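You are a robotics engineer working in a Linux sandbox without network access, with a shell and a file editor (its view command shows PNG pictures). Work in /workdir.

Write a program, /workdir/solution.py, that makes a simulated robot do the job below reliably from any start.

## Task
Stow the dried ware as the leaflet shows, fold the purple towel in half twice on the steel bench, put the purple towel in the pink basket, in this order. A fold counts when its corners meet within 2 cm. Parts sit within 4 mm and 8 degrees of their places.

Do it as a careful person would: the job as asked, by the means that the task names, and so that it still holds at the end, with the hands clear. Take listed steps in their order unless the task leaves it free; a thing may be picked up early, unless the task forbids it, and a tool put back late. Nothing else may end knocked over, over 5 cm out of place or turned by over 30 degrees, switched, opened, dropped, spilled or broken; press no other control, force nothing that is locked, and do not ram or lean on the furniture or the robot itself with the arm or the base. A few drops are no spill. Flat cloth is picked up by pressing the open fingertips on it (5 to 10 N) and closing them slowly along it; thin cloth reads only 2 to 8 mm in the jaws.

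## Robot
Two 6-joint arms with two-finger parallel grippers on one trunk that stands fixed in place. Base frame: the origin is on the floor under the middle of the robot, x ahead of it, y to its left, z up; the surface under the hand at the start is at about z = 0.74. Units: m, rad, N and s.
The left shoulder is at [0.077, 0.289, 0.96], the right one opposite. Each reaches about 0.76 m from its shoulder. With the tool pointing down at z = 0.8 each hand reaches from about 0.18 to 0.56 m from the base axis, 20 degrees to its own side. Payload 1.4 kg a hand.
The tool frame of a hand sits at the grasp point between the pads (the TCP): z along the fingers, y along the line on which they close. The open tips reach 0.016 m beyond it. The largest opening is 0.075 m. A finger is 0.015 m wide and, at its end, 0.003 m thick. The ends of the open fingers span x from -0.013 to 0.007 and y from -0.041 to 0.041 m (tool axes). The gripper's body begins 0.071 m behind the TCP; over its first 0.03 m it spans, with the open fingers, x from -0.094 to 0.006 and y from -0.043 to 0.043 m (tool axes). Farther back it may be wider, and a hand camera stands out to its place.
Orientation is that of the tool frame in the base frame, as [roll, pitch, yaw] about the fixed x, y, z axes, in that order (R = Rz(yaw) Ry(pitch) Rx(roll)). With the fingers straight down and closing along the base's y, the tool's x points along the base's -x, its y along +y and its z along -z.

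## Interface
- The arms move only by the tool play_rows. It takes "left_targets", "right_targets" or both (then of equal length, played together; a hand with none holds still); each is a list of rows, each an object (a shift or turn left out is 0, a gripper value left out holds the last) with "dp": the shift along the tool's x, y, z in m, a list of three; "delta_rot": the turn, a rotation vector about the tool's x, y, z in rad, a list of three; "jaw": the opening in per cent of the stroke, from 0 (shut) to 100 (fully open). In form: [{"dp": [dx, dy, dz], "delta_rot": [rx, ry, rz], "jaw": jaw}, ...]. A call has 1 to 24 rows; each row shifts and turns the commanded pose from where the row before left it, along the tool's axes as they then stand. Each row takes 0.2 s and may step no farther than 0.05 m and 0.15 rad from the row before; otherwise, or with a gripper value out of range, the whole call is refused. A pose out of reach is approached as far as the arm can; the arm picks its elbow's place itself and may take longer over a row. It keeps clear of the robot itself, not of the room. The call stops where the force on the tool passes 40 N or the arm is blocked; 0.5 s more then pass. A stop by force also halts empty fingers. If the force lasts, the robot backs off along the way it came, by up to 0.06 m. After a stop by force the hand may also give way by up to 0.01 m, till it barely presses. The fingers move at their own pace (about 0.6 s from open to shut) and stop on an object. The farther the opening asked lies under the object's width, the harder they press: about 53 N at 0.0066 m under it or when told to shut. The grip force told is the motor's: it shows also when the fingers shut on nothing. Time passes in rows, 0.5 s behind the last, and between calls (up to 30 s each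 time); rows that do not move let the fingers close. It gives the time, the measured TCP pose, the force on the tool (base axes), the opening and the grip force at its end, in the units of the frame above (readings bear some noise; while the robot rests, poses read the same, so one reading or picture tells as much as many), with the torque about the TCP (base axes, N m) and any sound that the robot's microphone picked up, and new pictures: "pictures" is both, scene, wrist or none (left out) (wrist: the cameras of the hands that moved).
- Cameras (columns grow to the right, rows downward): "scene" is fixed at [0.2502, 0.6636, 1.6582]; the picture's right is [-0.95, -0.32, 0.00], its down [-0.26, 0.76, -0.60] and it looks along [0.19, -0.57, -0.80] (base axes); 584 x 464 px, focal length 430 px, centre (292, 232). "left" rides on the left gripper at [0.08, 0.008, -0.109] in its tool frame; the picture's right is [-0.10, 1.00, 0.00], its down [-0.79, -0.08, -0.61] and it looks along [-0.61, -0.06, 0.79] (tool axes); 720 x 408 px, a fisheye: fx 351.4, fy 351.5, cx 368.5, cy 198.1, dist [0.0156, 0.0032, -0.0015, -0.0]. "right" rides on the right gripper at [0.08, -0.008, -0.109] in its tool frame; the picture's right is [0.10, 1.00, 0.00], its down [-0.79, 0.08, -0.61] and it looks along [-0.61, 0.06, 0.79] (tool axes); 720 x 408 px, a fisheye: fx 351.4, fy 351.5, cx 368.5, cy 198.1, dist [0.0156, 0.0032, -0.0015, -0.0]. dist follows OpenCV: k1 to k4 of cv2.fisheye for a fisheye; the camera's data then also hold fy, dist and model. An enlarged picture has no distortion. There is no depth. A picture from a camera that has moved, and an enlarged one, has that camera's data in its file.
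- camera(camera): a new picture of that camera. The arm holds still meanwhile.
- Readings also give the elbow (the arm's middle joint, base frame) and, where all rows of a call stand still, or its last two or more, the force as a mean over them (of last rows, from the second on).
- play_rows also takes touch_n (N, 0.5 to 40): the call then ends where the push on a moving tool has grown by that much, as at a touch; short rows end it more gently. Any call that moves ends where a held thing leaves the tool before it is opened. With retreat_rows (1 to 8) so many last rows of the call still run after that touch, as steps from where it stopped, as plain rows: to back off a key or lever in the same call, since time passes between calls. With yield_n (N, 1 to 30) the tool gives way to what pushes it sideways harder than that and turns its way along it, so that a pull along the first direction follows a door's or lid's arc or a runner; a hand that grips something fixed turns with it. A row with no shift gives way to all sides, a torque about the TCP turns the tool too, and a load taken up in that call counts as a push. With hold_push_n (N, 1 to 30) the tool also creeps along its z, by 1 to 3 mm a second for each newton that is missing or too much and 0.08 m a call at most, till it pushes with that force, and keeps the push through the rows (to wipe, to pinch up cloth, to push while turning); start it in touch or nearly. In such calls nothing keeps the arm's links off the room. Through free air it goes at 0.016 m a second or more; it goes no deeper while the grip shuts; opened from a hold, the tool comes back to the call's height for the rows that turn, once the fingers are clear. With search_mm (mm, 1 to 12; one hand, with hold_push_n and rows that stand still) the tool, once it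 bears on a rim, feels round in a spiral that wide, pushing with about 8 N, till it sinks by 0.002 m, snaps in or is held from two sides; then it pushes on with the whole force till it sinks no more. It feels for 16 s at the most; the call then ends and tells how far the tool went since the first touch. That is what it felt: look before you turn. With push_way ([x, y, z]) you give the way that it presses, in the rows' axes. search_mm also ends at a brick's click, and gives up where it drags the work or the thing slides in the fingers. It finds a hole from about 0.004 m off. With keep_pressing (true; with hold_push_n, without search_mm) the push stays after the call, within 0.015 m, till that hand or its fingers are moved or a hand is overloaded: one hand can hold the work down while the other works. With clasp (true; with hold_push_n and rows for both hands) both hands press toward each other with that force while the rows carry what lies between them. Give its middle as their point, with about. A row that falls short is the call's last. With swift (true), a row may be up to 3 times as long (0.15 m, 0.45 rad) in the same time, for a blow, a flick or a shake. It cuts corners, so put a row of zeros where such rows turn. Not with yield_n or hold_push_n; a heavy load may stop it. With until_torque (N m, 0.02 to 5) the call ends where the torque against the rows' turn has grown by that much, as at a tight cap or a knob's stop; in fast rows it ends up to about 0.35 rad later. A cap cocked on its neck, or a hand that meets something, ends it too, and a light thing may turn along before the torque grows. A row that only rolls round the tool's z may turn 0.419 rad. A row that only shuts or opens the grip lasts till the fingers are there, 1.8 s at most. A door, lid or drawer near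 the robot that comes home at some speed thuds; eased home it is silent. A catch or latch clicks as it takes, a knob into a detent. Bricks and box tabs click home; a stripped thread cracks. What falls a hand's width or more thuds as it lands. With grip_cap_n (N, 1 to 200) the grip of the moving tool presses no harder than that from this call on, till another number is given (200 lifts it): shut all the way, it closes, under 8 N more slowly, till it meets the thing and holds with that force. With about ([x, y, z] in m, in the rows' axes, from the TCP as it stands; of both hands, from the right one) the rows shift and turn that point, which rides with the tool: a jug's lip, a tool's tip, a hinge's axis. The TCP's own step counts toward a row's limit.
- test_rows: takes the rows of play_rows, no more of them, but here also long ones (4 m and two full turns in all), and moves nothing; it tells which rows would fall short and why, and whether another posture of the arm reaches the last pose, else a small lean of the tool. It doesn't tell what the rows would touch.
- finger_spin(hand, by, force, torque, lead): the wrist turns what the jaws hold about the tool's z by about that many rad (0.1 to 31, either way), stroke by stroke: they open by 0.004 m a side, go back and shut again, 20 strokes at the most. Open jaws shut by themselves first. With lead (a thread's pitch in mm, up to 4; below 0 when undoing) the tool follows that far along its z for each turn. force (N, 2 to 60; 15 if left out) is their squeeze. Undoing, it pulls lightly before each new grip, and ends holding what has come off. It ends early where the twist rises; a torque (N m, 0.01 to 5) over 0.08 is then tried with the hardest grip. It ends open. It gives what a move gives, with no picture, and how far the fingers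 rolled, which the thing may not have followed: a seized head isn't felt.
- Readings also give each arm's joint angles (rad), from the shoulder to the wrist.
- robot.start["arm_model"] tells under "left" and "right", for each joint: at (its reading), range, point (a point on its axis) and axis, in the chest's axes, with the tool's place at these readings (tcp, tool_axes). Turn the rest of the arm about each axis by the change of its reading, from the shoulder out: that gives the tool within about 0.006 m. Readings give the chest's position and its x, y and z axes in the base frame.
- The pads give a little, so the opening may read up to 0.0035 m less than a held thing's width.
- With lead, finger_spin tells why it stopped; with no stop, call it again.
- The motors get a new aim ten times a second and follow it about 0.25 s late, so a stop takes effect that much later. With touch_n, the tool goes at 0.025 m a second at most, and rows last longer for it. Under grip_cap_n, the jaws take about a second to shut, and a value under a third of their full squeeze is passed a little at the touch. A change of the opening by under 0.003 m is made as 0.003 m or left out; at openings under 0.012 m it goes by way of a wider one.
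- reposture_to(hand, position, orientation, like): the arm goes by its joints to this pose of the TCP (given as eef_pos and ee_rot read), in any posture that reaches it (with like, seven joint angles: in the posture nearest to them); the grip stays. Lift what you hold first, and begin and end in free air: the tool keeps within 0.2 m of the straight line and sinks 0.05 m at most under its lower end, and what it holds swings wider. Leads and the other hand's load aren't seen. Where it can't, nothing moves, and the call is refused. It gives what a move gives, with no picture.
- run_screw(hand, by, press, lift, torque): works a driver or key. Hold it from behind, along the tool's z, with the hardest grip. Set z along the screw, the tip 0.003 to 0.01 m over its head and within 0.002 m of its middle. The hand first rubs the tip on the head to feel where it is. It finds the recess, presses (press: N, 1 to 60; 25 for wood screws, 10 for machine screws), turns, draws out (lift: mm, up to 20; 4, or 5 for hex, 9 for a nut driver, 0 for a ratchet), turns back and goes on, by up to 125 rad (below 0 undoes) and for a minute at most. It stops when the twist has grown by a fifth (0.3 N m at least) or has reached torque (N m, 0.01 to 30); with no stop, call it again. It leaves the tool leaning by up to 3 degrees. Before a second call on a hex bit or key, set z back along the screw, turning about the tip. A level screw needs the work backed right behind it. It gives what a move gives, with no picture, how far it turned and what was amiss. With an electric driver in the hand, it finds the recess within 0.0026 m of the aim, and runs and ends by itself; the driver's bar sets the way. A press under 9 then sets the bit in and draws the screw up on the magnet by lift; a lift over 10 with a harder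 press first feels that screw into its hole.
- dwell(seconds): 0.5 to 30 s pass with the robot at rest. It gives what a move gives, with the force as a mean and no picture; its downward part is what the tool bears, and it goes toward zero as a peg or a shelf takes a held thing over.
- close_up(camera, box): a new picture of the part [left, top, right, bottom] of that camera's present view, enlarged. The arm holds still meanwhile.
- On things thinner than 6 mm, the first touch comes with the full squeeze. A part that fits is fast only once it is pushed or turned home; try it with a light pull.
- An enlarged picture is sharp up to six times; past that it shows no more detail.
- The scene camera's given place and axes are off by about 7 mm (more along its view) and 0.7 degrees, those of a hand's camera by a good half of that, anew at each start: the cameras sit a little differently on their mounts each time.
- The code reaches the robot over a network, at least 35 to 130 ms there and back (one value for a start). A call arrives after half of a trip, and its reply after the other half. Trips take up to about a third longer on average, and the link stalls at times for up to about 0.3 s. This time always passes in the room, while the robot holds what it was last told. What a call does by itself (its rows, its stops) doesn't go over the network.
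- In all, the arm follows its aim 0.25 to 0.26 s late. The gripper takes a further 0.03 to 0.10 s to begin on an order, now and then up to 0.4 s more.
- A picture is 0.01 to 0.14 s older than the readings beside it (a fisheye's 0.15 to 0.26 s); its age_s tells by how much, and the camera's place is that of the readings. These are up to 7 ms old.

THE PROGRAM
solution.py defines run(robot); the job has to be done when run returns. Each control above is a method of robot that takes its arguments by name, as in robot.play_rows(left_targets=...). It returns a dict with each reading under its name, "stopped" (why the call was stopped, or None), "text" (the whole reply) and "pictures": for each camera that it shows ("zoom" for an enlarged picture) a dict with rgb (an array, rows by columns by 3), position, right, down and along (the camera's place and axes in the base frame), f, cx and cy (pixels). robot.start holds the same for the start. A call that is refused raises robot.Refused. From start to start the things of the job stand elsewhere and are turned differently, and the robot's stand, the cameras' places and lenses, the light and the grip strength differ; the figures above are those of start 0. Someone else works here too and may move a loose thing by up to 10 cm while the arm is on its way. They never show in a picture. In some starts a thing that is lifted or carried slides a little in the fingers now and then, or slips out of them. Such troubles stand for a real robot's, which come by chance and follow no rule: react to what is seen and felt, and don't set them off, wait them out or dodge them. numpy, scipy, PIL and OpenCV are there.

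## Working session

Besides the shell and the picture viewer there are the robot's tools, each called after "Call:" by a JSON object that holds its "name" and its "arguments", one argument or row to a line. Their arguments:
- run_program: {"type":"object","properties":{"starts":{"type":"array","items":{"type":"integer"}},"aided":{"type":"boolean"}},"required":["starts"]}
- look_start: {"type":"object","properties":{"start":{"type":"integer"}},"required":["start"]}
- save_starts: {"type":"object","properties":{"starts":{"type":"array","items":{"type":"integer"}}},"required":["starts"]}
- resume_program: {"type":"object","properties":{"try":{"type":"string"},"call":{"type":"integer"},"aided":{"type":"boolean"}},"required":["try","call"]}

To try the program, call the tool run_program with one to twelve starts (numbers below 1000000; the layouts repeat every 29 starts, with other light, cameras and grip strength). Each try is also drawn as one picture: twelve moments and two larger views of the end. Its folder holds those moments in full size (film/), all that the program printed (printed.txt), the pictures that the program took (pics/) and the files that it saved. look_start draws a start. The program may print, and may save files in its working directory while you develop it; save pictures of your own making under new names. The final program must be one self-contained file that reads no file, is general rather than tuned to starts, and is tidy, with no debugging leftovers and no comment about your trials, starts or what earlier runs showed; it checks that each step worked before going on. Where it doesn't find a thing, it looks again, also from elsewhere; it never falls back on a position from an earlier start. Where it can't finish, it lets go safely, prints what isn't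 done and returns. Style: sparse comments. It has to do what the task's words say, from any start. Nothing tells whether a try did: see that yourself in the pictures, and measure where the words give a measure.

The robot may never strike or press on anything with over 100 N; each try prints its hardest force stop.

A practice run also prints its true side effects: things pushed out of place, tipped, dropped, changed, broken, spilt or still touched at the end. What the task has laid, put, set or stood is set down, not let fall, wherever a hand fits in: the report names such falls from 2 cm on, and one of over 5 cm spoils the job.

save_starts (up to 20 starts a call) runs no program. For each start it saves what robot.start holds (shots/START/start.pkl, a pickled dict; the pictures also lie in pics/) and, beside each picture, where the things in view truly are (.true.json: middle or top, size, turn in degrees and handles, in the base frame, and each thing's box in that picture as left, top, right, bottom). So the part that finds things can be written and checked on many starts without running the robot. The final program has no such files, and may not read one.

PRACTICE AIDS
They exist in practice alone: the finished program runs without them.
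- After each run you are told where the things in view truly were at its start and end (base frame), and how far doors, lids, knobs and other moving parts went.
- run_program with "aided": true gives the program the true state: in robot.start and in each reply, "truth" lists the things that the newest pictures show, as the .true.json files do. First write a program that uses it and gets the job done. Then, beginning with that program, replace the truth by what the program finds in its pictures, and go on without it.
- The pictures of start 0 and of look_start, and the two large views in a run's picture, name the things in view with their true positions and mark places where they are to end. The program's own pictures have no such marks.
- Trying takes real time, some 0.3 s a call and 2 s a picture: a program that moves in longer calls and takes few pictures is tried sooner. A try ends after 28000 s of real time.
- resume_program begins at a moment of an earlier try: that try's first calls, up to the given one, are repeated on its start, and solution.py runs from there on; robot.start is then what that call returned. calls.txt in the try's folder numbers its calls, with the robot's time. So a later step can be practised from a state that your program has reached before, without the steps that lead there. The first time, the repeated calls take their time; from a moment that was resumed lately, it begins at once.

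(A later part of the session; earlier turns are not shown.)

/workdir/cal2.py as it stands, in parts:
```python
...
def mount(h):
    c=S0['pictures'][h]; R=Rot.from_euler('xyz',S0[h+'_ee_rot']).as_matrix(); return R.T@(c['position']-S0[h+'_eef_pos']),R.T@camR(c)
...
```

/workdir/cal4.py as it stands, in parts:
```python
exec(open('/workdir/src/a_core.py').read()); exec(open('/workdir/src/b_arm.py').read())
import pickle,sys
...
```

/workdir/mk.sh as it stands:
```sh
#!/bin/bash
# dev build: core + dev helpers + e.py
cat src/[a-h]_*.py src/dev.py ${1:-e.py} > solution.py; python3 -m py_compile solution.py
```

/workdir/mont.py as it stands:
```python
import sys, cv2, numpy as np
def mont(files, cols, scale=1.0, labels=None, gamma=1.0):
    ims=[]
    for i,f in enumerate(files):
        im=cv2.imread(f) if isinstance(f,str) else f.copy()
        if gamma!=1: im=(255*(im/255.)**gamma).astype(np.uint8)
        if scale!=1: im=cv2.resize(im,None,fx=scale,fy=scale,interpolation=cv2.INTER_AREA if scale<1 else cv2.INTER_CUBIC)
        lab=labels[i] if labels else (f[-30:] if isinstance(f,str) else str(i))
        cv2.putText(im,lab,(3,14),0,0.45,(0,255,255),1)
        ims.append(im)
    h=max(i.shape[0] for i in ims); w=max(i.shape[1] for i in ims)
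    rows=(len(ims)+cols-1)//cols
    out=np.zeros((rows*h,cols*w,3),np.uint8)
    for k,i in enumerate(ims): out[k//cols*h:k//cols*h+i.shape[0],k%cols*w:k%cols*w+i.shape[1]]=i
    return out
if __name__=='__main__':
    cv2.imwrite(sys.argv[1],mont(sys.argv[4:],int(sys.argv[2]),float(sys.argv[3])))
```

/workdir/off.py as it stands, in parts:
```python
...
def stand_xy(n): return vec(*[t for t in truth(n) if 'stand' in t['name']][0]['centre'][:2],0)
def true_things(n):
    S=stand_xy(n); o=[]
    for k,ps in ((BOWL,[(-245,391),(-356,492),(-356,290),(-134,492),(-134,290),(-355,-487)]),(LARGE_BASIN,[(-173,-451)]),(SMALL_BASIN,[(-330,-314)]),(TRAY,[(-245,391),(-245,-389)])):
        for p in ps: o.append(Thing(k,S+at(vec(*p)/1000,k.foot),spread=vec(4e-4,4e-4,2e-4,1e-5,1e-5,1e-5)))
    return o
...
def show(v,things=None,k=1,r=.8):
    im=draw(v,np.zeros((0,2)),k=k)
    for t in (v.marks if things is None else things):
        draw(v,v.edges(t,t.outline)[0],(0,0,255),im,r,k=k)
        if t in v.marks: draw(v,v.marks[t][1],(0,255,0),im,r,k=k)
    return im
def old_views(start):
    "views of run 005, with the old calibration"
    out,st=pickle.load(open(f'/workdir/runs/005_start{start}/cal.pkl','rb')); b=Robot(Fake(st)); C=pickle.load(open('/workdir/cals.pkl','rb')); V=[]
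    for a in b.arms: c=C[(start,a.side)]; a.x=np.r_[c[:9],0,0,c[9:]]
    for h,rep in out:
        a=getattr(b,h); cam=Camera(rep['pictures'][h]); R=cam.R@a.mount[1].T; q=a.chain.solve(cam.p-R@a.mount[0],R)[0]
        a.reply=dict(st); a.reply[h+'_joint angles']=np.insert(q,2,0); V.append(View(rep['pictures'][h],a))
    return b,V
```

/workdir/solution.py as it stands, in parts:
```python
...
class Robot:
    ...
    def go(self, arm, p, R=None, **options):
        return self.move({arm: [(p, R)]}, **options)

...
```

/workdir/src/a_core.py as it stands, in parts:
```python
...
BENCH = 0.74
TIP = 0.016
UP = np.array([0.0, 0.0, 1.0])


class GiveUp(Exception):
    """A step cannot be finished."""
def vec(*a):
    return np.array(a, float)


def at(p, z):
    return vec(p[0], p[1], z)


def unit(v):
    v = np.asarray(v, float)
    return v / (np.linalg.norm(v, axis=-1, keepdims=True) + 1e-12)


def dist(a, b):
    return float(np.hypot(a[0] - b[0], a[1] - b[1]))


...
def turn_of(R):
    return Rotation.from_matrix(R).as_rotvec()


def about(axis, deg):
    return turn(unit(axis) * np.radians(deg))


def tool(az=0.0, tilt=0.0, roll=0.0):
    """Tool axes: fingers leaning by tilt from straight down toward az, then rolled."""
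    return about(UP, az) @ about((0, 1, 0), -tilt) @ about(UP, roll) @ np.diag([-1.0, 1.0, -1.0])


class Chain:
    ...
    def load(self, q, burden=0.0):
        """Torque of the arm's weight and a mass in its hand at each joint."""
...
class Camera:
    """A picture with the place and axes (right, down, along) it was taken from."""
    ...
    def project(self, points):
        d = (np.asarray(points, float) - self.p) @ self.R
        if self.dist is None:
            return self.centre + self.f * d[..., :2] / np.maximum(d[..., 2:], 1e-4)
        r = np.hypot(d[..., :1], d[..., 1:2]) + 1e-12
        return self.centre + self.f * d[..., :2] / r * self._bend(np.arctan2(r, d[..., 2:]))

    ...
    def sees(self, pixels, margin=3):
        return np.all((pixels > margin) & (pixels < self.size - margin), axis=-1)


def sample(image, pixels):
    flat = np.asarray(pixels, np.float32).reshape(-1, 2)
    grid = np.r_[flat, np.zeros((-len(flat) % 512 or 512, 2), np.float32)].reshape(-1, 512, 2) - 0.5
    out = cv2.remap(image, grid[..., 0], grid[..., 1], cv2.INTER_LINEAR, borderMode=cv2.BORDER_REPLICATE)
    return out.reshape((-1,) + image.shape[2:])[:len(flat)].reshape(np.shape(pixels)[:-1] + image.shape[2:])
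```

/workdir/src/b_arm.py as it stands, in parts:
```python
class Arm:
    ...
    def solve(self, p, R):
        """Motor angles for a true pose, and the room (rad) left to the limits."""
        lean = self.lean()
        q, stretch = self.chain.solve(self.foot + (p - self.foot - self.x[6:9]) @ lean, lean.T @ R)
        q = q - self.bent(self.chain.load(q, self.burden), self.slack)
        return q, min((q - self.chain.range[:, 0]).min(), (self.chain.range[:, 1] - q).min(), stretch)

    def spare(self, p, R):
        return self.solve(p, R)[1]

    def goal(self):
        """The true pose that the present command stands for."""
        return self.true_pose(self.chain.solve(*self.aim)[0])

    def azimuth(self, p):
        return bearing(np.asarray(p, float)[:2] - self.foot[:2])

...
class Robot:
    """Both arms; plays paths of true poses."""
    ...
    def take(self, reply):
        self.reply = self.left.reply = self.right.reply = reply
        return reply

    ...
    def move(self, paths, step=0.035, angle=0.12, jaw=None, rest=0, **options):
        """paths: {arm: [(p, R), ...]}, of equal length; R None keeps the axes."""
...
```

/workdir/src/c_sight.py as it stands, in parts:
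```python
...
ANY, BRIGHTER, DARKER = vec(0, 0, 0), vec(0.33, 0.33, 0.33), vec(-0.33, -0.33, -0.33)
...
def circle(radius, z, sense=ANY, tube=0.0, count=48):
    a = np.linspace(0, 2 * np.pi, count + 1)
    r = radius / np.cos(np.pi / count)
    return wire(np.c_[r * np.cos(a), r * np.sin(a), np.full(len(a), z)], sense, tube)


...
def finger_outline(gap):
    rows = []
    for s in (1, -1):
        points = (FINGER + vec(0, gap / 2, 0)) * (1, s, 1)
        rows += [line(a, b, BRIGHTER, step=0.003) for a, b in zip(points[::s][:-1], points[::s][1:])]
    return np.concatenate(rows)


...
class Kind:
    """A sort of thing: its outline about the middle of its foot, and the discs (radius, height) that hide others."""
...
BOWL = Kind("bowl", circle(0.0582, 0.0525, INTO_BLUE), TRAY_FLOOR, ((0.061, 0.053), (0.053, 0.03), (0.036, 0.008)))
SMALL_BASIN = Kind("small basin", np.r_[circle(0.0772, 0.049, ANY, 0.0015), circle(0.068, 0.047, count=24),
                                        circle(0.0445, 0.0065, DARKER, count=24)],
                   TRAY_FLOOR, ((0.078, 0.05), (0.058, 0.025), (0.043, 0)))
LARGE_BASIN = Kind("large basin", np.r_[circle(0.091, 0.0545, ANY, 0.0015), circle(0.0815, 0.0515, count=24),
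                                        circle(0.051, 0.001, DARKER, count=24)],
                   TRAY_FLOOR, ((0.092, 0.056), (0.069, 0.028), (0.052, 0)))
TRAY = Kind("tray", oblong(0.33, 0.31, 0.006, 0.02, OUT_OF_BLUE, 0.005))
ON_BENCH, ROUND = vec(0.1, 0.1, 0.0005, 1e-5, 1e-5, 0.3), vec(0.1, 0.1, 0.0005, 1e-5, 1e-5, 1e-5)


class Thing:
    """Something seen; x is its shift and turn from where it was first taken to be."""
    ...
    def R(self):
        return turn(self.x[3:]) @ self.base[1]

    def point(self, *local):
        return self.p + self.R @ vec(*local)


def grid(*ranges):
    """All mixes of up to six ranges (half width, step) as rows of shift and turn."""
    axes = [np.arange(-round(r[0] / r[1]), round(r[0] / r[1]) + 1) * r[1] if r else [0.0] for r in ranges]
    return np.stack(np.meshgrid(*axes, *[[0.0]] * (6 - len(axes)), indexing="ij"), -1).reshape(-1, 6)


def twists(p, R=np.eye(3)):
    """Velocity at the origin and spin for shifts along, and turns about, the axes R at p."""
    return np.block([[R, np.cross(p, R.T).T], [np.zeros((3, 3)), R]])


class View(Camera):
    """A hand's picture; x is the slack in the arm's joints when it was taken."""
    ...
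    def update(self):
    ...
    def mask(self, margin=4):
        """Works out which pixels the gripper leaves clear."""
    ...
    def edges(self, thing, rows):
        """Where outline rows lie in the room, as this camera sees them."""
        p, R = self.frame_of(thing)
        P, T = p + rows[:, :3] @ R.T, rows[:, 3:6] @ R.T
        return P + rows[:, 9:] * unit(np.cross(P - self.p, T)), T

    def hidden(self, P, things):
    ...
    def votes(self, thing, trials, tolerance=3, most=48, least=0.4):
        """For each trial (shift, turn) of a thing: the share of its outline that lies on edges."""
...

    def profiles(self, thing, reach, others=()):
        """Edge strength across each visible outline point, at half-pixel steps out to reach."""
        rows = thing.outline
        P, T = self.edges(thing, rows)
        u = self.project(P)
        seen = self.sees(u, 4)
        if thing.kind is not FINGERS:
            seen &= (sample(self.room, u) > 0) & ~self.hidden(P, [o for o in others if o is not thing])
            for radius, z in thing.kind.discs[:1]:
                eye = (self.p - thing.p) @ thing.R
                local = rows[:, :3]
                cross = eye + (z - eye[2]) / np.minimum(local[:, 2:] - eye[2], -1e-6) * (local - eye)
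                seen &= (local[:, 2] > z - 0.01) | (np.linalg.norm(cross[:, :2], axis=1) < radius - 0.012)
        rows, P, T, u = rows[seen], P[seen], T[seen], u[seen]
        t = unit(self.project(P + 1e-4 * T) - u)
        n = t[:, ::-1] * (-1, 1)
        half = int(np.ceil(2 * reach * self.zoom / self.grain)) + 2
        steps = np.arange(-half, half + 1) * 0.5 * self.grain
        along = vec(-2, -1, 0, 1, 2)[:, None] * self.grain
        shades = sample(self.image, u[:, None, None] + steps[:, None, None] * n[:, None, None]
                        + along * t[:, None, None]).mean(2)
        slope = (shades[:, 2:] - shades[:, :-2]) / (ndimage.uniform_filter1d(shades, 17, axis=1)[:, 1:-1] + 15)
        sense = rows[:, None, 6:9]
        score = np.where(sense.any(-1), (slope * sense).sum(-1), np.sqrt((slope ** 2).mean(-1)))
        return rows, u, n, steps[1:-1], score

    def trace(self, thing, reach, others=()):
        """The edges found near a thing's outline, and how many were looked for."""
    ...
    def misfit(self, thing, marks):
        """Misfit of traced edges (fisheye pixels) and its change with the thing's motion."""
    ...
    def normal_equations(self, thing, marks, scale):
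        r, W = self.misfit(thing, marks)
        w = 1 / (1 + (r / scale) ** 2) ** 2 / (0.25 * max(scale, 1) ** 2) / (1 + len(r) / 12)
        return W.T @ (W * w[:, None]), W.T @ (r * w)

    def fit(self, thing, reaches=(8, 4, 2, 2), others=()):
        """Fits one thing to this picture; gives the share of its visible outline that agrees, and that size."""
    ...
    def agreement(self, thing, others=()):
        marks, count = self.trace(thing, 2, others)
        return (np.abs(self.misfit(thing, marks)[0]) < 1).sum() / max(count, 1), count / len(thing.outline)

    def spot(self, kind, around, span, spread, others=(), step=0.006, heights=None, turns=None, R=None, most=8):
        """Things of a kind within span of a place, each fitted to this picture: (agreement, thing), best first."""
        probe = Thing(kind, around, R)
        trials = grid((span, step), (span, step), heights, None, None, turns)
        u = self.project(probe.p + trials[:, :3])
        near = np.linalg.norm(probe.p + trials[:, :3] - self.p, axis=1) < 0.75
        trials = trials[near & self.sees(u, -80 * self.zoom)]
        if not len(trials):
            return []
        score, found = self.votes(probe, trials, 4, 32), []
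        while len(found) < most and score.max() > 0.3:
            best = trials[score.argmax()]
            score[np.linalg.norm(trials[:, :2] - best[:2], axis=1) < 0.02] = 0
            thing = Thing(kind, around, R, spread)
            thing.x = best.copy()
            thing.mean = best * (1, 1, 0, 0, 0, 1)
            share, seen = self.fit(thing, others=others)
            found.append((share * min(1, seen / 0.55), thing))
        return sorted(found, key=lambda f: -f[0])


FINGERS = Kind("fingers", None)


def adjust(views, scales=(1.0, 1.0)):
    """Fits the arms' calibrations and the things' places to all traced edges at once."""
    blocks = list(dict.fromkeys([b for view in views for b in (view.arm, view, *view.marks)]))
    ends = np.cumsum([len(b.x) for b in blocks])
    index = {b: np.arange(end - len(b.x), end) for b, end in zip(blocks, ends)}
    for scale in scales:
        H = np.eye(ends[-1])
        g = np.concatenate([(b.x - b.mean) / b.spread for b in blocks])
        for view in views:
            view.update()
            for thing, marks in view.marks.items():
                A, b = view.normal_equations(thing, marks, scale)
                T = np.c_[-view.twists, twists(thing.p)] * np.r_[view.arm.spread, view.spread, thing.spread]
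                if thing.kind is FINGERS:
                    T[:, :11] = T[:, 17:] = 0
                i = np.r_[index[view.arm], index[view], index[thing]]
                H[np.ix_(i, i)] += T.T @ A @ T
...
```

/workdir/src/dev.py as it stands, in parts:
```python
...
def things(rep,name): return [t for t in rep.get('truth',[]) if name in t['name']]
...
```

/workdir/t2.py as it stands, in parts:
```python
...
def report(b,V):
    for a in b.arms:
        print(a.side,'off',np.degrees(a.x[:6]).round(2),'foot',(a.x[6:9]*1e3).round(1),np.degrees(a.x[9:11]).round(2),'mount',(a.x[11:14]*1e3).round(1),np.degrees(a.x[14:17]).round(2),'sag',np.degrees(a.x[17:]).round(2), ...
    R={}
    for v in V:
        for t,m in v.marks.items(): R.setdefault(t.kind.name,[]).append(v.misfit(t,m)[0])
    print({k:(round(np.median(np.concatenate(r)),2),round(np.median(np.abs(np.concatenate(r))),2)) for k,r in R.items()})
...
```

```bash
cd /workdir; python3 - <<'E'
s=open('src/c_sight.py').read()
a=s.index('    def profiles'); b=s.index('        t = unit(self.project(P + 1e-4 * T) - u)')
s=s[:a]+'''    def visible(self, thing, others=()):
        """The rows of a thing's outline that this picture can show."""
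        rows = thing.outline
        P, _ = self.edges(thing, rows)
        u = self.project(P)
        seen = self.sees(u, 4)
        if thing.kind is not FINGERS:
            seen &= (sample(self.room, u) > 0) & ~self.hidden(P, [o for o in others if o is not thing])
            for radius, z in thing.kind.discs[:1]:
                eye, local = (self.p - thing.p) @ thing.R, rows[:, :3]
                cross = eye + (z - eye[2]) / np.minimum(local[:, 2:] - eye[2], -1e-6) * (local - eye)
                seen &= (local[:, 2] > z - 0.01) | (np.linalg.norm(cross[:, :2], axis=1) < radius - 0.012)
        return rows[seen]

    def profiles(self, thing, reach, others=()):
        """Edge strength across each visible outline point, at half-pixel steps out to reach."""
        rows = self.visible(thing, others)
        P, T = self.edges(thing, rows)
        u = self.project(P)
'''+s[b:]
a=s.index('    def spot'); b=s.index('FINGERS = Kind')
s=s[:a]+'''    def spot(self, kind, around, span, spread, others=(), step=0.006, heights=None, turns=None, R=None, most=8):
        """Things of a kind within span of a place, each fitted to this picture: (agreement, thing), best first."""
        probe = Thing(kind, around, R)
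        trials = grid((span, step), (span, step), heights, None, None, turns)
        places = probe.p + trials[:, :3]
        trials = trials[(np.linalg.norm(places - self.p, axis=1) < 0.75) & self.sees(self.project(places), -80 * self.zoom)]
        if not len(trials):
            return []
        score, found = self.votes(probe, trials, 4, 32), []
        for _ in range(most):
            if score.max() < 0.3:
                break
            best = trials[score.argmax()]
            thing = Thing(kind, around, R, spread)
            thing.x, thing.mean = best.copy(), best * (1, 1, 0, 0, 0, 1)
            share, seen = self.fit(thing, others=others)
            share *= min(1, seen / 0.55)
            score[np.linalg.norm(trials[:, :2] - best[:2], axis=1) < (0.06 if share > 0.85 else 0.02)] = 0
            found.append((share, thing))
        found.sort(key=lambda f: -f[0])
        return [f for i, f in enumerate(found) if all(dist(f[1].p, g[1].p) > 0.03 for g in found[:i])]

    def align(self, things, others, doubt):
        """Turns the camera, by up to doubt (rad), till known things lie on their edges."""
        parts = []
        for thing in things:
            rows = self.visible(thing, others)
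            P, T = self.edges(thing, rows)
            parts.append(np.c_[P - self.p, T, rows[:, 6:9], np.zeros(len(P))])
        rows = np.concatenate(parts + [np.zeros((0, 10))])
        if len(rows) < 20:
            return
        whole = Thing(Kind("all", rows), self.p, spread=np.r_[[0.2 * doubt] * 3, [doubt] * 3])
        trials = grid(None, None, None, *[(doubt, 0.012)] * 3)
        score = self.votes(whole, trials, 4, 120, 0.8) * (1 - 0.05 * (trials ** 2).sum(1) / doubt ** 2)
        whole.x = trials[score.argmax()].copy()
        self.fit(whole, (8, 5, 3, 2) if doubt > 0.03 else (5, 3, 2))
        self.p, self.R = self.p - whole.R.T @ whole.x[:3], whole.R.T @ self.R


'''+s[b:]
s=s.replace('''TRAY = Kind(''','''RING = Kind("ring", np.r_[circle(0.0572, 0.0065, DARKER), circle(0.0615, 0.0075, BRIGHTER)])
TRAY = Kind(''')
s=s.replace('''1e-5, 1e-5, 1e-5)

''','''1e-5, 1e-5, 1e-5)
LOOSE = vec(0.1, 0.1, 0.02, 0.06, 0.06, 1e-5)

''',1)
open('src/c_sight.py','w').write(s)
E
cat > src/d_room.py <<'E'


class Room:
    """What the cameras have shown: things that stand still serve as landmarks for the arms' calibration."""

    def __init__(self, body):
        self.body, self.robot = body, body.robot
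        self.views, self.things = [], []
        self.fixed = 0

    def all_of(self, kind):
        return [t for t in self.things if t.kind is kind]

    def snap(self, arm):
        return View(self.robot.camera(camera=arm.side)["pictures"][arm.side], arm)

    def mark(self, view, reach, others=()):
        others = [*self.things, *others]
        for thing in self.things:
            view.marks.pop(thing, None)
            if np.linalg.norm(thing.p - view.p) < 0.8:
                marks, count = view.trace(thing, reach, others)
                close = (np.abs(view.misfit(thing, marks)[0]) < 0.5 * reach).sum()
                if close >= max(8, 0.45 * count):
                    view.marks[thing] = marks

    def take_in(self, view, doubt=0.02, others=()):
        """Adds a picture: finds where it was taken from, and improves the calibration by it."""
        view.align([t for t in self.things if np.linalg.norm(t.p - view.p) < 0.8], [*self.things, *others], doubt)
        self.mark(view, 3, others)
        self.views = self.views[:self.fixed] + self.views[self.fixed:][-24:] + [view]
        adjust(self.views, (30, 10, 3, 1) if doubt > 0.03 else (6, 2))
        self.mark(view, 2, others)
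        adjust(self.views, (1,))
        view.arm.slack = view.x
        return view

    def look(self, arm, others=()):
        return self.take_in(self.snap(arm), others=others)

    def find_fingers(self, view):
        """The fingers' outline tells how the camera sits on its mount."""
        arm, fingers = view.arm, Thing(FINGERS, np.zeros(3))
        fingers.outline = finger_outline(view.gap)
        if not any(v.arm is arm for v in self.views):
            trials = grid(*[(0.0135, 0.0015)] * 3)
            arm.x[11:14] -= trials[view.votes(fingers, trials, 2).argmax(), :3] @ view.hand[1]
            view.update()
        view.marks[fingers] = view.trace(fingers, 3)[0]
        view.mask()

    def discover(self, view, kind, spread, least, reach=0.5, **search):
        """Adds the things of a kind that this picture shows and that are not known yet."""
        found = view.spot(kind, at(view.p + 0.25 * view.R[:, 2], kind.foot), 0.35, spread, self.things, **search)
        for share, seen in found:
            apart = [dist(seen.p, t.p) - (kind.discs[0][0] + t.kind.discs[0][0] - 0.02 if kind.discs else 0.15)
                     for t in self.things if t.kind is kind or (t.kind.discs and kind.discs)]
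            if share > least and min(apart, default=1) > 0 and np.linalg.norm(seen.p - view.p) < reach:
                thing = Thing(kind, at(seen.p, kind.foot), about(UP, np.degrees(seen.x[5])), ON_BENCH if "turns" in search else ROUND)
                view.marks[thing] = view.trace(seen, 2, self.things)[0]
                self.things.append(thing)

    def explore(self, view):
        """Takes in a picture of an arm that is not calibrated yet, and what it shows."""
        count = sum(v.arm is view.arm for v in self.views)
        self.find_fingers(view)
        if count:
            self.take_in(view, (0.08, 0.06, 0.045)[min(count, 3) - 1])
        else:
            self.views.append(view)
        if len(self.all_of(BOWL)) < 6:
            self.discover(view, BOWL, LOOSE, 0.85, step=0.008, heights=(0.02, 0.02))
            adjust(self.views, (30, 10, 3, 1))
        if len(view.marks) > 1 and not any(t.kind is TRAY for t in view.marks):
            self.discover(view, TRAY, vec(0.1, 0.1, 0.005, 0.02, 0.02, 0.1), 0.6, step=0.01, turns=(np.pi / 2, np.pi / 60), most=3)
            adjust(self.views, (10, 3, 1))
        view.maps = {}

    def vote(self, views, kind, around, span, step=0.005, turns=None, R=None):
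        """The best place for a thing by several pictures, fitted to them; with its agreement."""
        thing = Thing(kind, around, R, ROUND if turns is None else ON_BENCH)
        trials = grid((span[0], step), (span[1], step), None, None, None, turns)
        score = np.zeros(len(trials))
        for view in views:
            near = np.linalg.norm(thing.p + trials[:, :3] - view.p, axis=1) < 0.55
            near &= view.sees(view.project(thing.p + trials[:, :3]), -60)
            if near.any():
                score[near] += np.maximum(view.votes(thing, trials[near], 3, 32) - 0.3, 0)
            view.maps = {}
        for other in self.things if kind.discs else ():
            if other.kind.discs:
                score[np.linalg.norm((thing.p + trials[:, :3] - other.p)[:, :2], axis=1) < 0.1] = 0
        thing.x = thing.mean = trials[score.argmax()]
        return thing, self.refit(views, thing)

    def refit(self, views, thing, reaches=(5, 3, 2)):
        """Fits one thing to several pictures; gives the share of its visible outline that agrees."""
        views = [v for v in views if np.linalg.norm(thing.p - v.p) < 0.6]
        for reach in reaches:
            traced = [(v, v.trace(thing, reach, self.things)[0]) for v in views]
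            for _ in range(2):
                sums = [v.normal_equations(thing, marks, 0.6 * reach) for v, marks in traced]
                A, b = sum(s[0] for s in sums) + np.zeros((6, 6)), sum(s[1] for s in sums) + np.zeros(6)
                T = twists(thing.p) * thing.spread
                thing.x = thing.x - thing.spread * np.linalg.solve(
                    T.T @ A @ T + np.eye(6), T.T @ b + (thing.x - thing.mean) / thing.spread)
        shares = np.array([v.agreement(thing, self.things) for v in views] + [(0, 0.1)])
        return shares[:, 0] @ shares[:, 1] / max(shares[:, 1].sum(), 0.6)

    def settle(self):
        for reach in (3, 2):
            for view in self.views:
                self.mark(view, reach)
            adjust(self.views, (reach / 2,) * 2)
E
cat > t3.py <<'E'
from off import *
from t2 import report
for s in (1,2,4):
  for pick in ([0,5,10,15,20],[2,3,9,12,22]):
    t0=time.time(); b,V=old_views(s); T=true_things(s)
    for a in b.arms: a.x=a.MEAN.copy()
    room=Room(b); VL,VR=V[:24],V[24:]
    first=[View(b.robot.start['pictures'][a.side],a) for a in b.arms if not setattr(a,'reply',b.robot.start)]
    for v in first+[x[k] for k in pick for x in (VL,VR)]:
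        v.update(); room.explore(v); print(v.arm.side[0]+':'+''.join(t.kind.name[0] for t in v.marks)[1:],end=' ')
    room.settle(); print(time.time()-t0)
    for k in (LARGE_BASIN,SMALL_BASIN,RING):
        t,sh=room.vote(room.views,k,vec(.45,-.1,k.foot),(.3,.65)); room.things.append(t); print(k.name,round(sh,2),end=' ')
    room.settle(); print(time.time()-t0)
    T.append(Thing(RING,stand_xy(s)+(0,.1245,.74)))
    print([(t.kind.name[0],*np.round(min([t.p-o.p for o in T if o.kind is t.kind],key=np.linalg.norm)[:2]*1e3).astype(int).tolist()) for t in room.things])
    report(b,room.views)
E
python3 t3.py
```

```text
l:bbbt r:b l:bbbtbb r:tb l:btbbb r: l:bbtbb r:b l:bbtbb r: l:bbtb r:b 8.48913049697876
large basin 0.58 small basin 0.49 ring 0.2 14.847036123275757
[('b', -14, 0), ('b', -14, 1), ('b', -13, 1), ('t', -14, 0), ('b', -10, -4), ('b', -13, 1), ('b', -14, 2), ('l', -8, -3), ('s', -10, -2), ('r', -201, -590)]
left off [ 0.18 -0.45 -0.55  2.29  0.88  0.16] foot [-3.4  0.3  2.2] [ 0.04 -0.33] mount [-4.7  0.7  4. ] [-0.12  0.04  0.3 ] sag [0.07 0.19 0.86] slack [0.07 0.03 0.03 0.04 0.06 0.03]
right off [-0.07 -0.83 -0.06  2.49  0.48  1.25] foot [ 4.4 -1.4  2.1] [ 0.17 -0.21] mount [ 0.5  2.8 -1.6] [0.05 0.26 0.03] sag [0.06 0.2  1.19] slack [0.1  0.02 0.02 0.06 0.07 0.08]
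{'fingers': (np.float64(0.0), np.float64(0.15)), 'bowl': (np.float64(0.02), np.float64(0.16)), 'tray': (np.float64(-0.12), np.float64(0.22)), 'large basin': (np.float64(-0.01), np.float64(0.45)), 'small basin': (np.float64(0.17), np.float64(0.66))}
l:bbbt r:b l:bbbtb r: l:bbbtb r:bt l:bbtbt r:bbbt l:bbbtb r:bt l:bt r:bt 8.222644805908203
large basin 0.63 small basin 0.62 ring 0.0 14.463705062866211
[('b', -16, 0), ('b', -17, -1), ('b', -17, 0), ('t', -16, 1), ('b', -8, 0), ('b', -17, 2), ('t', -9, 0), ('l', -9, 1), ('s', -9, 0), ('r', -180, -578)]
left off [-0.1  -0.82  0.49  1.81  1.06  0.3 ] foot [-3.  -3.5  2.2] [ 0.04 -0.44] mount [-5.   1.2  3.7] [0.01 0.17 0.44] sag [0.05 0.19 0.79] slack [0.08 0.04 0.06 0.12 0.12 0.1 ]
right off [-0.36 -0.87  0.1   1.95  0.51  0.97] foot [4.2 2.3 3.6] [ 0.28 -0.1 ] mount [ 0.8  2.9 -1.4] [0.11 0.13 0.03] sag [0.08 0.21 0.88] slack [0.11 0.03 0.03 0.05 0.06 0.13]
{'fingers': (np.float64(-0.0), np.float64(0.15)), 'bowl': (np.float64(0.04), np.float64(0.18)), 'tray': (np.float64(-0.04), np.float64(0.17)), 'large basin': (np.float64(-0.07), np.float64(0.42)), 'small basin': (np.float64(-0.14), np.float64(0.6)), 'ring': (np.float64(-0.06), np.float64(0.66))}
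l:bbb r:b l:bbbb r: l:bbb r:b l:bbbb r:b l:bt r:bb l:bbbbt r:bt 14.48702335357666
large basin 0.58 small basin 0.55 ring 0.17 21.071163415908813
[('b', 8, 0), ('b', 8, 0), ('b', 8, -1), ('b', 9, 2), ('b', 8, 0), ('b', 100, -150), ('t', -16, -304), ('l', 9, 1), ('s', 9, 1), ('r', -165, -573)]
left off [-0.24 -1.49 -1.   -3.05 -0.46  0.79] foot [-8.4 -0.3 -2.7] [ 0.77 -0.2 ] mount [ 2.   0.7 -4.8] [0.07 0.71 0.06] sag [0.07 0.17 0.65] slack [0.11 0.05 0.05 0.07 0.08 0.13]
right off [-0.64  0.16 -0.95 -0.88 -1.92 -1.06] foot [6.2 1.4 5.1] [-0.02 -0.22] mount [-3.2 -0.5  7.9] [-0.19 -0.19  0.11] sag [0.08 0.18 1.03] slack [0.08 0.02 0.04 0.05 0.04 0.05]
{'fingers': (np.float64(0.03), np.float64(0.19)), 'bowl': (np.float64(0.02), np.float64(0.18)), 'small basin': (np.float64(-0.22), np.float64(0.63)), 'large basin': (np.float64(-0.22), np.float64(0.66)), 'tray': (np.float64(-0.04), np.float64(0.15))}
l:bbb r:b l:bbbbtt r:bt l:bbbbtt r:bt l:t r:bt l:bbbttb r:b l:bbbtb r:btt 11.051600456237793
large basin 0.63 small basin 0.6 ring 0.57 17.715531587600708
[('b', 5, 0), ('b', 6, 0), ('b', 5, 0), ('b', 9, 0), ('b', 6, 0), ('t', 6, 0), ('t', -7, -324), ('t', 8, -1), ('b', 5, 0), ('l', 9, 0), ('s', 9, -1), ('r', 7, 0)]
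left off [ 0.19 -1.3  -1.66 -2.36 -0.38  0.88] foot [-10.    1.7  -4.8] [ 0.58 -0.07] mount [ 1.9  1.2 -4.7] [0.18 0.68 0.19] sag [0.05 0.14 0.94] slack [0.09 0.05 0.04 0.15 0.07 0.21]
right off [-0.39 -0.5   0.59 -1.79 -1.38 -1.02] foot [ 8.5 -0.2  6. ] [ 0.07 -0.64] mount [-3.  -0.5  8.1] [-0.17 -0.31  0.1 ] sag [0.05 0.23 1.01] slack [0.08 0.03 0.04 0.1  0.09 0.06]
{'fingers': (np.float64(0.02), np.float64(0.19)), 'bowl': (np.float64(0.02), np.float64(0.17)), 'tray': (np.float64(-0.02), np.float64(0.2)), 'small basin': (np.float64(-0.1), np.float64(0.61)), 'ring': (np.float64(0.05), np.float64(0.52)), 'large basin': (np.float64(-0.12), np.float64(0.62))}
l:bbbb r:b l:bbb r:bttt l:bt r:bbt l:bb r:bt l:bbbbt r:btt l:bbt r:t 9.319152355194092
large basin 0.79 small basin 0.71 ring 0.82 15.92688250541687
[('b', -6, 5), ('b', -5, 5), ('b', -5, 4), ('b', -6, 5), ('b', 0, 3), ('b', -5, 6), ('t', -1, 3), ('t', -16, 328), ('t', -363, 102), ('l', -1, 4), ('s', -1, 3), ('r', -4, 5)]
left off [-0.52 -0.38 -0.23  2.4   1.49  4.27] foot [5.5 0.6 0.7] [ 0.51 -1.08] mount [ 0.   1.  -1.3] [0.01 0.12 0.36] sag [0.09 0.18 0.88] slack [0.06 0.07 0.05 0.02 0.09 0.07]
right off [-0.22 -0.5  -1.36 -0.63 -2.87 -0.02] foot [-6.7 -2.8 -2.4] [-0.03 -0.72] mount [ 3.8 -0.1 -2.3] [ 0.13  0.14 -0.16] sag [0.08 0.18 0.78] slack [0.1  0.02 0.03 0.06 0.09 0.09]
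{'fingers': (np.float64(0.01), np.float64(0.18)), 'bowl': (np.float64(0.04), np.float64(0.17)), 'tray': (np.float64(0.04), np.float64(0.18)), 'small basin': (np.float64(-0.24), np.float64(0.51)), 'ring': (np.float64(0.06), np.float64(0.37)), 'large basin': (np.float64(-0.15), np.float64(0.4))}
l:bbbb r:b l:bbbbb r:bbt l:bbbt r:bt l:bbbbbtt r:bbttt l:bbbbbt r:btt l:t r:bt 9.961771726608276
large basin 0.71 small basin 0.72 ring 0.02 16.566078186035156
[('b', -5, 3), ('b', -5, 4), ('b', -4, 2), ('b', -6, 3), ('b', 5, 2), ('b', -6, 4), ('t', 3, 3), ('t', -4, 4), ('t', -15, -321), ('l', 4, 5), ('s', 3, 3), ('r', -164, -576)]
left off [-0.3   0.26 -0.01  1.69  1.76  4.7 ] foot [5.2 0.5 2.4] [-0.01 -1.09] mount [ 0.1  0.8 -1.1] [-0.06  0.05  0.32] sag [0.07 0.22 0.86] slack [0.03 0.05 0.05 0.1  0.08 0.05]
right off [-0.07  0.13 -0.59 -2.03 -3.36 -0.4 ] foot [-5.9 -3.   4.6] [-0.25 -0.34] mount [ 3.7 -0.1 -2.4] [ 0.15  0.2  -0.15] sag [0.06 0.18 0.93] slack [0.07 0.03 0.02 0.07 0.09 0.1 ]
{'fingers': (np.float64(0.0), np.float64(0.17)), 'bowl': (np.float64(0.04), np.float64(0.17)), 'tray': (np.float64(-0.0), np.float64(0.15)), 'small basin': (np.float64(-0.16), np.float64(0.57)), 'large basin': (np.float64(-0.13), np.float64(0.48))}
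```

```bash
cd /workdir; python3 - <<'E'
s=open('src/d_room.py').read()
a=s.index('    def discover'); b=s.index('    def refit')
s=s[:a]+'''    def explore(self, view):
        """Takes in a picture of an arm that is not calibrated yet, and the bowls that it shows."""
        count = sum(v.arm is view.arm and len(v.marks) > 1 for v in self.views)
        self.find_fingers(view)
        if count:
            self.take_in(view, (0.08, 0.06, 0.045)[min(count, 3) - 1])
        else:
            self.views.append(view)
        if len(self.all_of(BOWL)) < BOWLS or not count:
            for share, seen in view.spot(BOWL, at(view.p + 0.25 * view.R[:, 2], TRAY_FLOOR), 0.35, LOOSE, self.things,
                                         step=0.008, heights=(0.02, 0.02)):
                if share > 0.85 and np.linalg.norm(seen.p - view.p) < 0.5 and self.free(seen.p, 0.11):
                    self.things.append(Thing(BOWL, at(seen.p, TRAY_FLOOR)))
                    view.marks[self.things[-1]] = view.trace(seen, 2, self.things)[0]
            adjust(self.views, (30, 10, 3, 1))
        view.maps = {}
        return [t for t in view.marks if t.kind is BOWL]

    def free(self, places, room):
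        out = np.ones(np.shape(places)[:-1], bool)
        for thing in self.things:
            if thing.kind.discs:
                out &= np.linalg.norm((places - thing.p)[..., :2], axis=-1) > room
        return out

    def vote(self, views, kind, around, span, step=0.006, turns=None, R=None, room=0.0):
        """The best place for a thing by several pictures, fitted to them; with its agreement."""
        thing = Thing(kind, at(around, kind.foot), R, ROUND if turns is None else ON_BENCH)
        trials = grid((span[0], step), (span[1], step), None, None, None, turns)
        trials = trials[self.free(thing.p + trials[:, :3], room)]
        places, score = thing.p + trials[:, :3], np.zeros(len(trials))
        for view in views:
            near = (np.linalg.norm(places - view.p, axis=1) < 0.6) & view.sees(view.project(places), -60)
            if near.any():
                score[near] += np.maximum(view.votes(thing, trials[near], 4, 32) - 0.25, 0)
        best = 0.0, np.zeros(6)
        for _ in range(3):
            thing.x = thing.mean = trials[score.argmax()]
            score[np.linalg.norm(trials[:, :2] - thing.x[:2], axis=1) < 2.5 * step] = 0
            best = max(best, (self.refit(views, thing), thing.x), key=lambda f: f[0])
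        share, thing.x = best
        thing.mean = thing.x * (1, 1, 0, 0, 0, 1)
        return thing, share

'''+s[b:]
s+='''
    def vantage(self, arm, target, R, distance=0.3, above=20):
        """A hand's pose from which its camera sees the target just over the fingertips."""
        ray = vec(-np.sin(np.radians(38 - above)), 0, np.cos(np.radians(38 - above)))
        return target - R @ (arm.mount[0] + distance * ray), R

    def survey(self):
        """Finds the ware and the stand, and calibrates both arms on them."""
        body, middle = self.body, {}
        for x, y in ((0.23, 0.42), (0.25, 0.25), (0.23, 0.55), (0.36, 0.35)):
            arms = [arm for arm in body.arms if arm not in middle]
            if arms:
                body.move({arm: [(vec(x, y * arm.sign, 0.98), tool())] for arm in arms}, rest=3, jaw=OPEN)
            for arm in arms:
                bowls = self.explore(self.snap(arm))
                if bowls:
                    middle[arm] = np.mean([t.point(0, 0, 0.04) for t in bowls], axis=0)
        if len(middle) < 2:
            raise GiveUp("no bowls were found")
        for tilt, roll, distance in ((10, 50, 0.32), (22, -75, 0.27), (0, 0, 0.27)):
            body.move({arm: [self.vantage(arm, p, tool(arm.azimuth(p), tilt, roll * arm.sign), distance)]
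                       for arm, p in middle.items()}, rest=3)
            for arm in body.arms:
                self.explore(self.snap(arm))
        for arm in body.arms:
            tray, share = self.vote([v for v in self.views if v.arm is arm], TRAY, middle[arm], (0.16, 0.16), 0.008, (0.2, 0.05))
            if share > 0.6:
                self.things.append(tray)
        self.settle()
        for places in ((0.33, 0.36, 0.95, 0, 5), (0.36, 0.17, 0.95, -20, 15)):
            x, y, z, az, tilt = places
            body.move({arm: [(vec(x, y * arm.sign - 0.05, z), tool(az * arm.sign, tilt))] for arm in body.arms}, rest=3)
            for arm in body.arms:
                self.explore(self.snap(arm))
        self.settle()
'''
open('src/d_room.py','w').write(s)
s=open('src/a_core.py').read()
s=s.replace("TIP = 0.016\n","TIP = 0.016\nOPEN = 0.075\nBOWLS, LADLES = 6, 3\n")
open('src/a_core.py','w').write(s)
E
cat > src/dev.py <<'E'

import pickle, os, time
np.set_printoptions(precision=4,suppress=True,linewidth=200)
LOGF=open('log.txt','w')
def log(*a):
    print(*a,file=LOGF,flush=True)
def state(b,tag='',arms=None):
    for a in arms or b.arms:
        p,R=a.pose; g=a.goal()
        log('%6.1f'%b.reply['time_s'],tag,a.side[0],p,'err',np.round((p-g[0])*1000,1),np.round(np.degrees(turn_of(R@g[1].T)),1),'F',a.force,'gap',a.gap,b.reply[a.side+'_grip_force'],b.reply['stopped'] or '')
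def things(rep,name): return [t for t in rep.get('truth',[]) if name in t['name']]
class Tape:
    "records every call, so that a run can be replayed offline"
    def __init__(s,robot): s.r=robot; s.start=robot.start; s.calls=[]; s.Refused=robot.Refused; s.truth={}
    def __getattr__(s,name):
        def f(**k):
            r=getattr(s.r,name)(**k); s.calls.append((name,k,r)); s.last=r
            if r.get('stopped'): log('   STOP',name,r['stopped'])
            return r
        return f
    def save(s): pickle.dump((s.start,s.calls),open('tape.pkl','wb'))
def szoom(robot,P,w):
    c=Camera(robot.start['pictures']['scene'])
    u,v=c.project(P); w=w*c.f[0]/np.linalg.norm(P-c.p); h=w*464/584
    u=np.clip(u,w/2,584-w/2); v=np.clip(v,h/2,464-h/2)
    return robot.close_up(camera='scene',box=[int(u-w/2),int(v-h/2),int(u+w/2),int(v+h/2)])
def wzoom(room,view,P,w):
    u,v=view.project(P); h=min(w,400); u=np.clip(u,w/2,720-w/2); v=np.clip(v,h/2,408-h/2)
    return View(room.robot.close_up(camera=view.arm.side,box=[int(u-w/2),int(v-h/2),int(u+w/2),int(v+h/2)])['pictures']['zoom'],view.arm)
def report(room):
    for a in room.body.arms:
        log(a.side,'off',np.degrees(a.x[:6]).round(2),'foot',(a.x[6:9]*1e3).round(1),np.degrees(a.x[9:11]).round(2),'mount',(a.x[11:14]*1e3).round(1),np.degrees(a.x[14:17]).round(2),'sag',np.degrees(a.x[17:]).round(2))
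    log(' '.join(v.arm.side[0]+':'+''.join(t.kind.name[0] for t in v.marks) for v in room.views))
    log([(t.kind.name,*np.round(t.p[:2]*1e3).astype(int).tolist()) for t in room.things])
E
cat >> off.py <<'E'
class Replay:
    "serves the recorded replies in order"
    def __init__(s,run): s.start,s.calls=pickle.load(open(f'/workdir/runs/{run}/tape.pkl','rb')); s.i=0; s.Refused=RuntimeError
    def __getattr__(s,name):
        def f(**k):
            while s.calls[s.i][0]!=name: s.i+=1
            s.i+=1; return s.calls[s.i-1][2]
        return f
def tape_views(run,b=None):
    r=Replay(run); b=b or Robot(r); V=[]
    for i,(name,k,rep) in enumerate(r.calls):
        if 'left_eef_pos' in rep: b.take(rep)
        if name in('camera','close_up') and k['camera']!='scene':
            v=View(next(iter(rep['pictures'].values())),getattr(b,k['camera'])); v.truth=rep.get('truth'); v.call=i; v.reply=b.reply; V.append(v)
    return b,V
E
cat > e.py <<'E'
def run(robot):
  robot=Tape(robot)
  try:
    b=Robot(robot); L,R=b.arms; room=Room(b); t0=time.process_time()
    room.survey(); report(room); log(time.process_time()-t0,b.reply['time_s'])
    S=vec(*[t for c in robot.calls for t in things(c[2],'stand')][0]['centre'][:2],0); ring=S+(0,.1245,.75)
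    def see(a,tg,az,tilt,roll,d,above=20,zoom=None):
        p,Rm=room.vantage(a,vec(*tg),tool(a.azimuth(tg)+az,tilt,roll),d,above)
        cam=p+Rm@a.mount[0]
        if a.spare(p,Rm)<.03 or p[2]<.865 or cam[2]<.85 or (p[0]>S[0]-.02 and abs(p[1]-S[1]+.1)<.25): log('skip',a.side,p,tilt,roll); return
        b.go(a,p,Rm,rest=3); state(b,'%d %d'%(tilt,roll),[a]); v=room.snap(a)
        if zoom: wzoom(room,v,vec(*tg),zoom)
    b.go(R,(.3,-.45,.97),tool())
    for a,o in ((L,R),(R,L)):
        s=a.sign
        for tilt,roll,d in ((20,0,.3),(30,90,.28),(45,90,.3),(60,80,.4),(45,0,.3),(30,-90,.28),(50,-90,.33),(35,-40,.25)):
            see(a,ring+(0,0,.02 if tilt>40 else 0),0,tilt,roll*s,d,20)
        b.go(a,S+(-.2,.1*s,.95),tool(0,20))
        rack=S+(.08,-.095,1.0)
        if a is R:
            for az,tilt,roll,d,ab in ((0,90,0,.3,20),(-20,75,0,.3,20),(15,60,0,.28,10),(0,80,80,.33,15),(0,80,-80,.33,15),(0,70,0,.25,20)): see(a,rack,az,tilt,roll,d,ab,300)
            b.go(a,S+(-.2,-.25,.95),tool(0,20))
            for az,tilt,roll,d in ((0,20,0,.3),(0,35,85,.28),(0,45,-85,.28),(0,30,0,.25)): see(a,S+(.04,-.4,.76),az,tilt,roll,d,20,400)
        else:
            for az,tilt,roll,d,ab in ((0,80,0,.4,20),(0,75,80,.42,15)): see(a,rack,az,tilt,roll,d,ab)
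            b.go(a,S+(-.2,.2,.95),tool(0,20))
            for az,tilt,roll,d in ((0,20,0,.3),(0,40,85,.28),(0,45,-85,.28)): see(a,S+(.04,.355,.76),az,tilt,roll,d)
            see(a,S+(.25,-.06,.79),0,55,0,.42,20,90)
        b.go(a,(.3,.4*s,.97),tool())
  finally: robot.save()
E
./mk.sh
```

```text
(no output)
```

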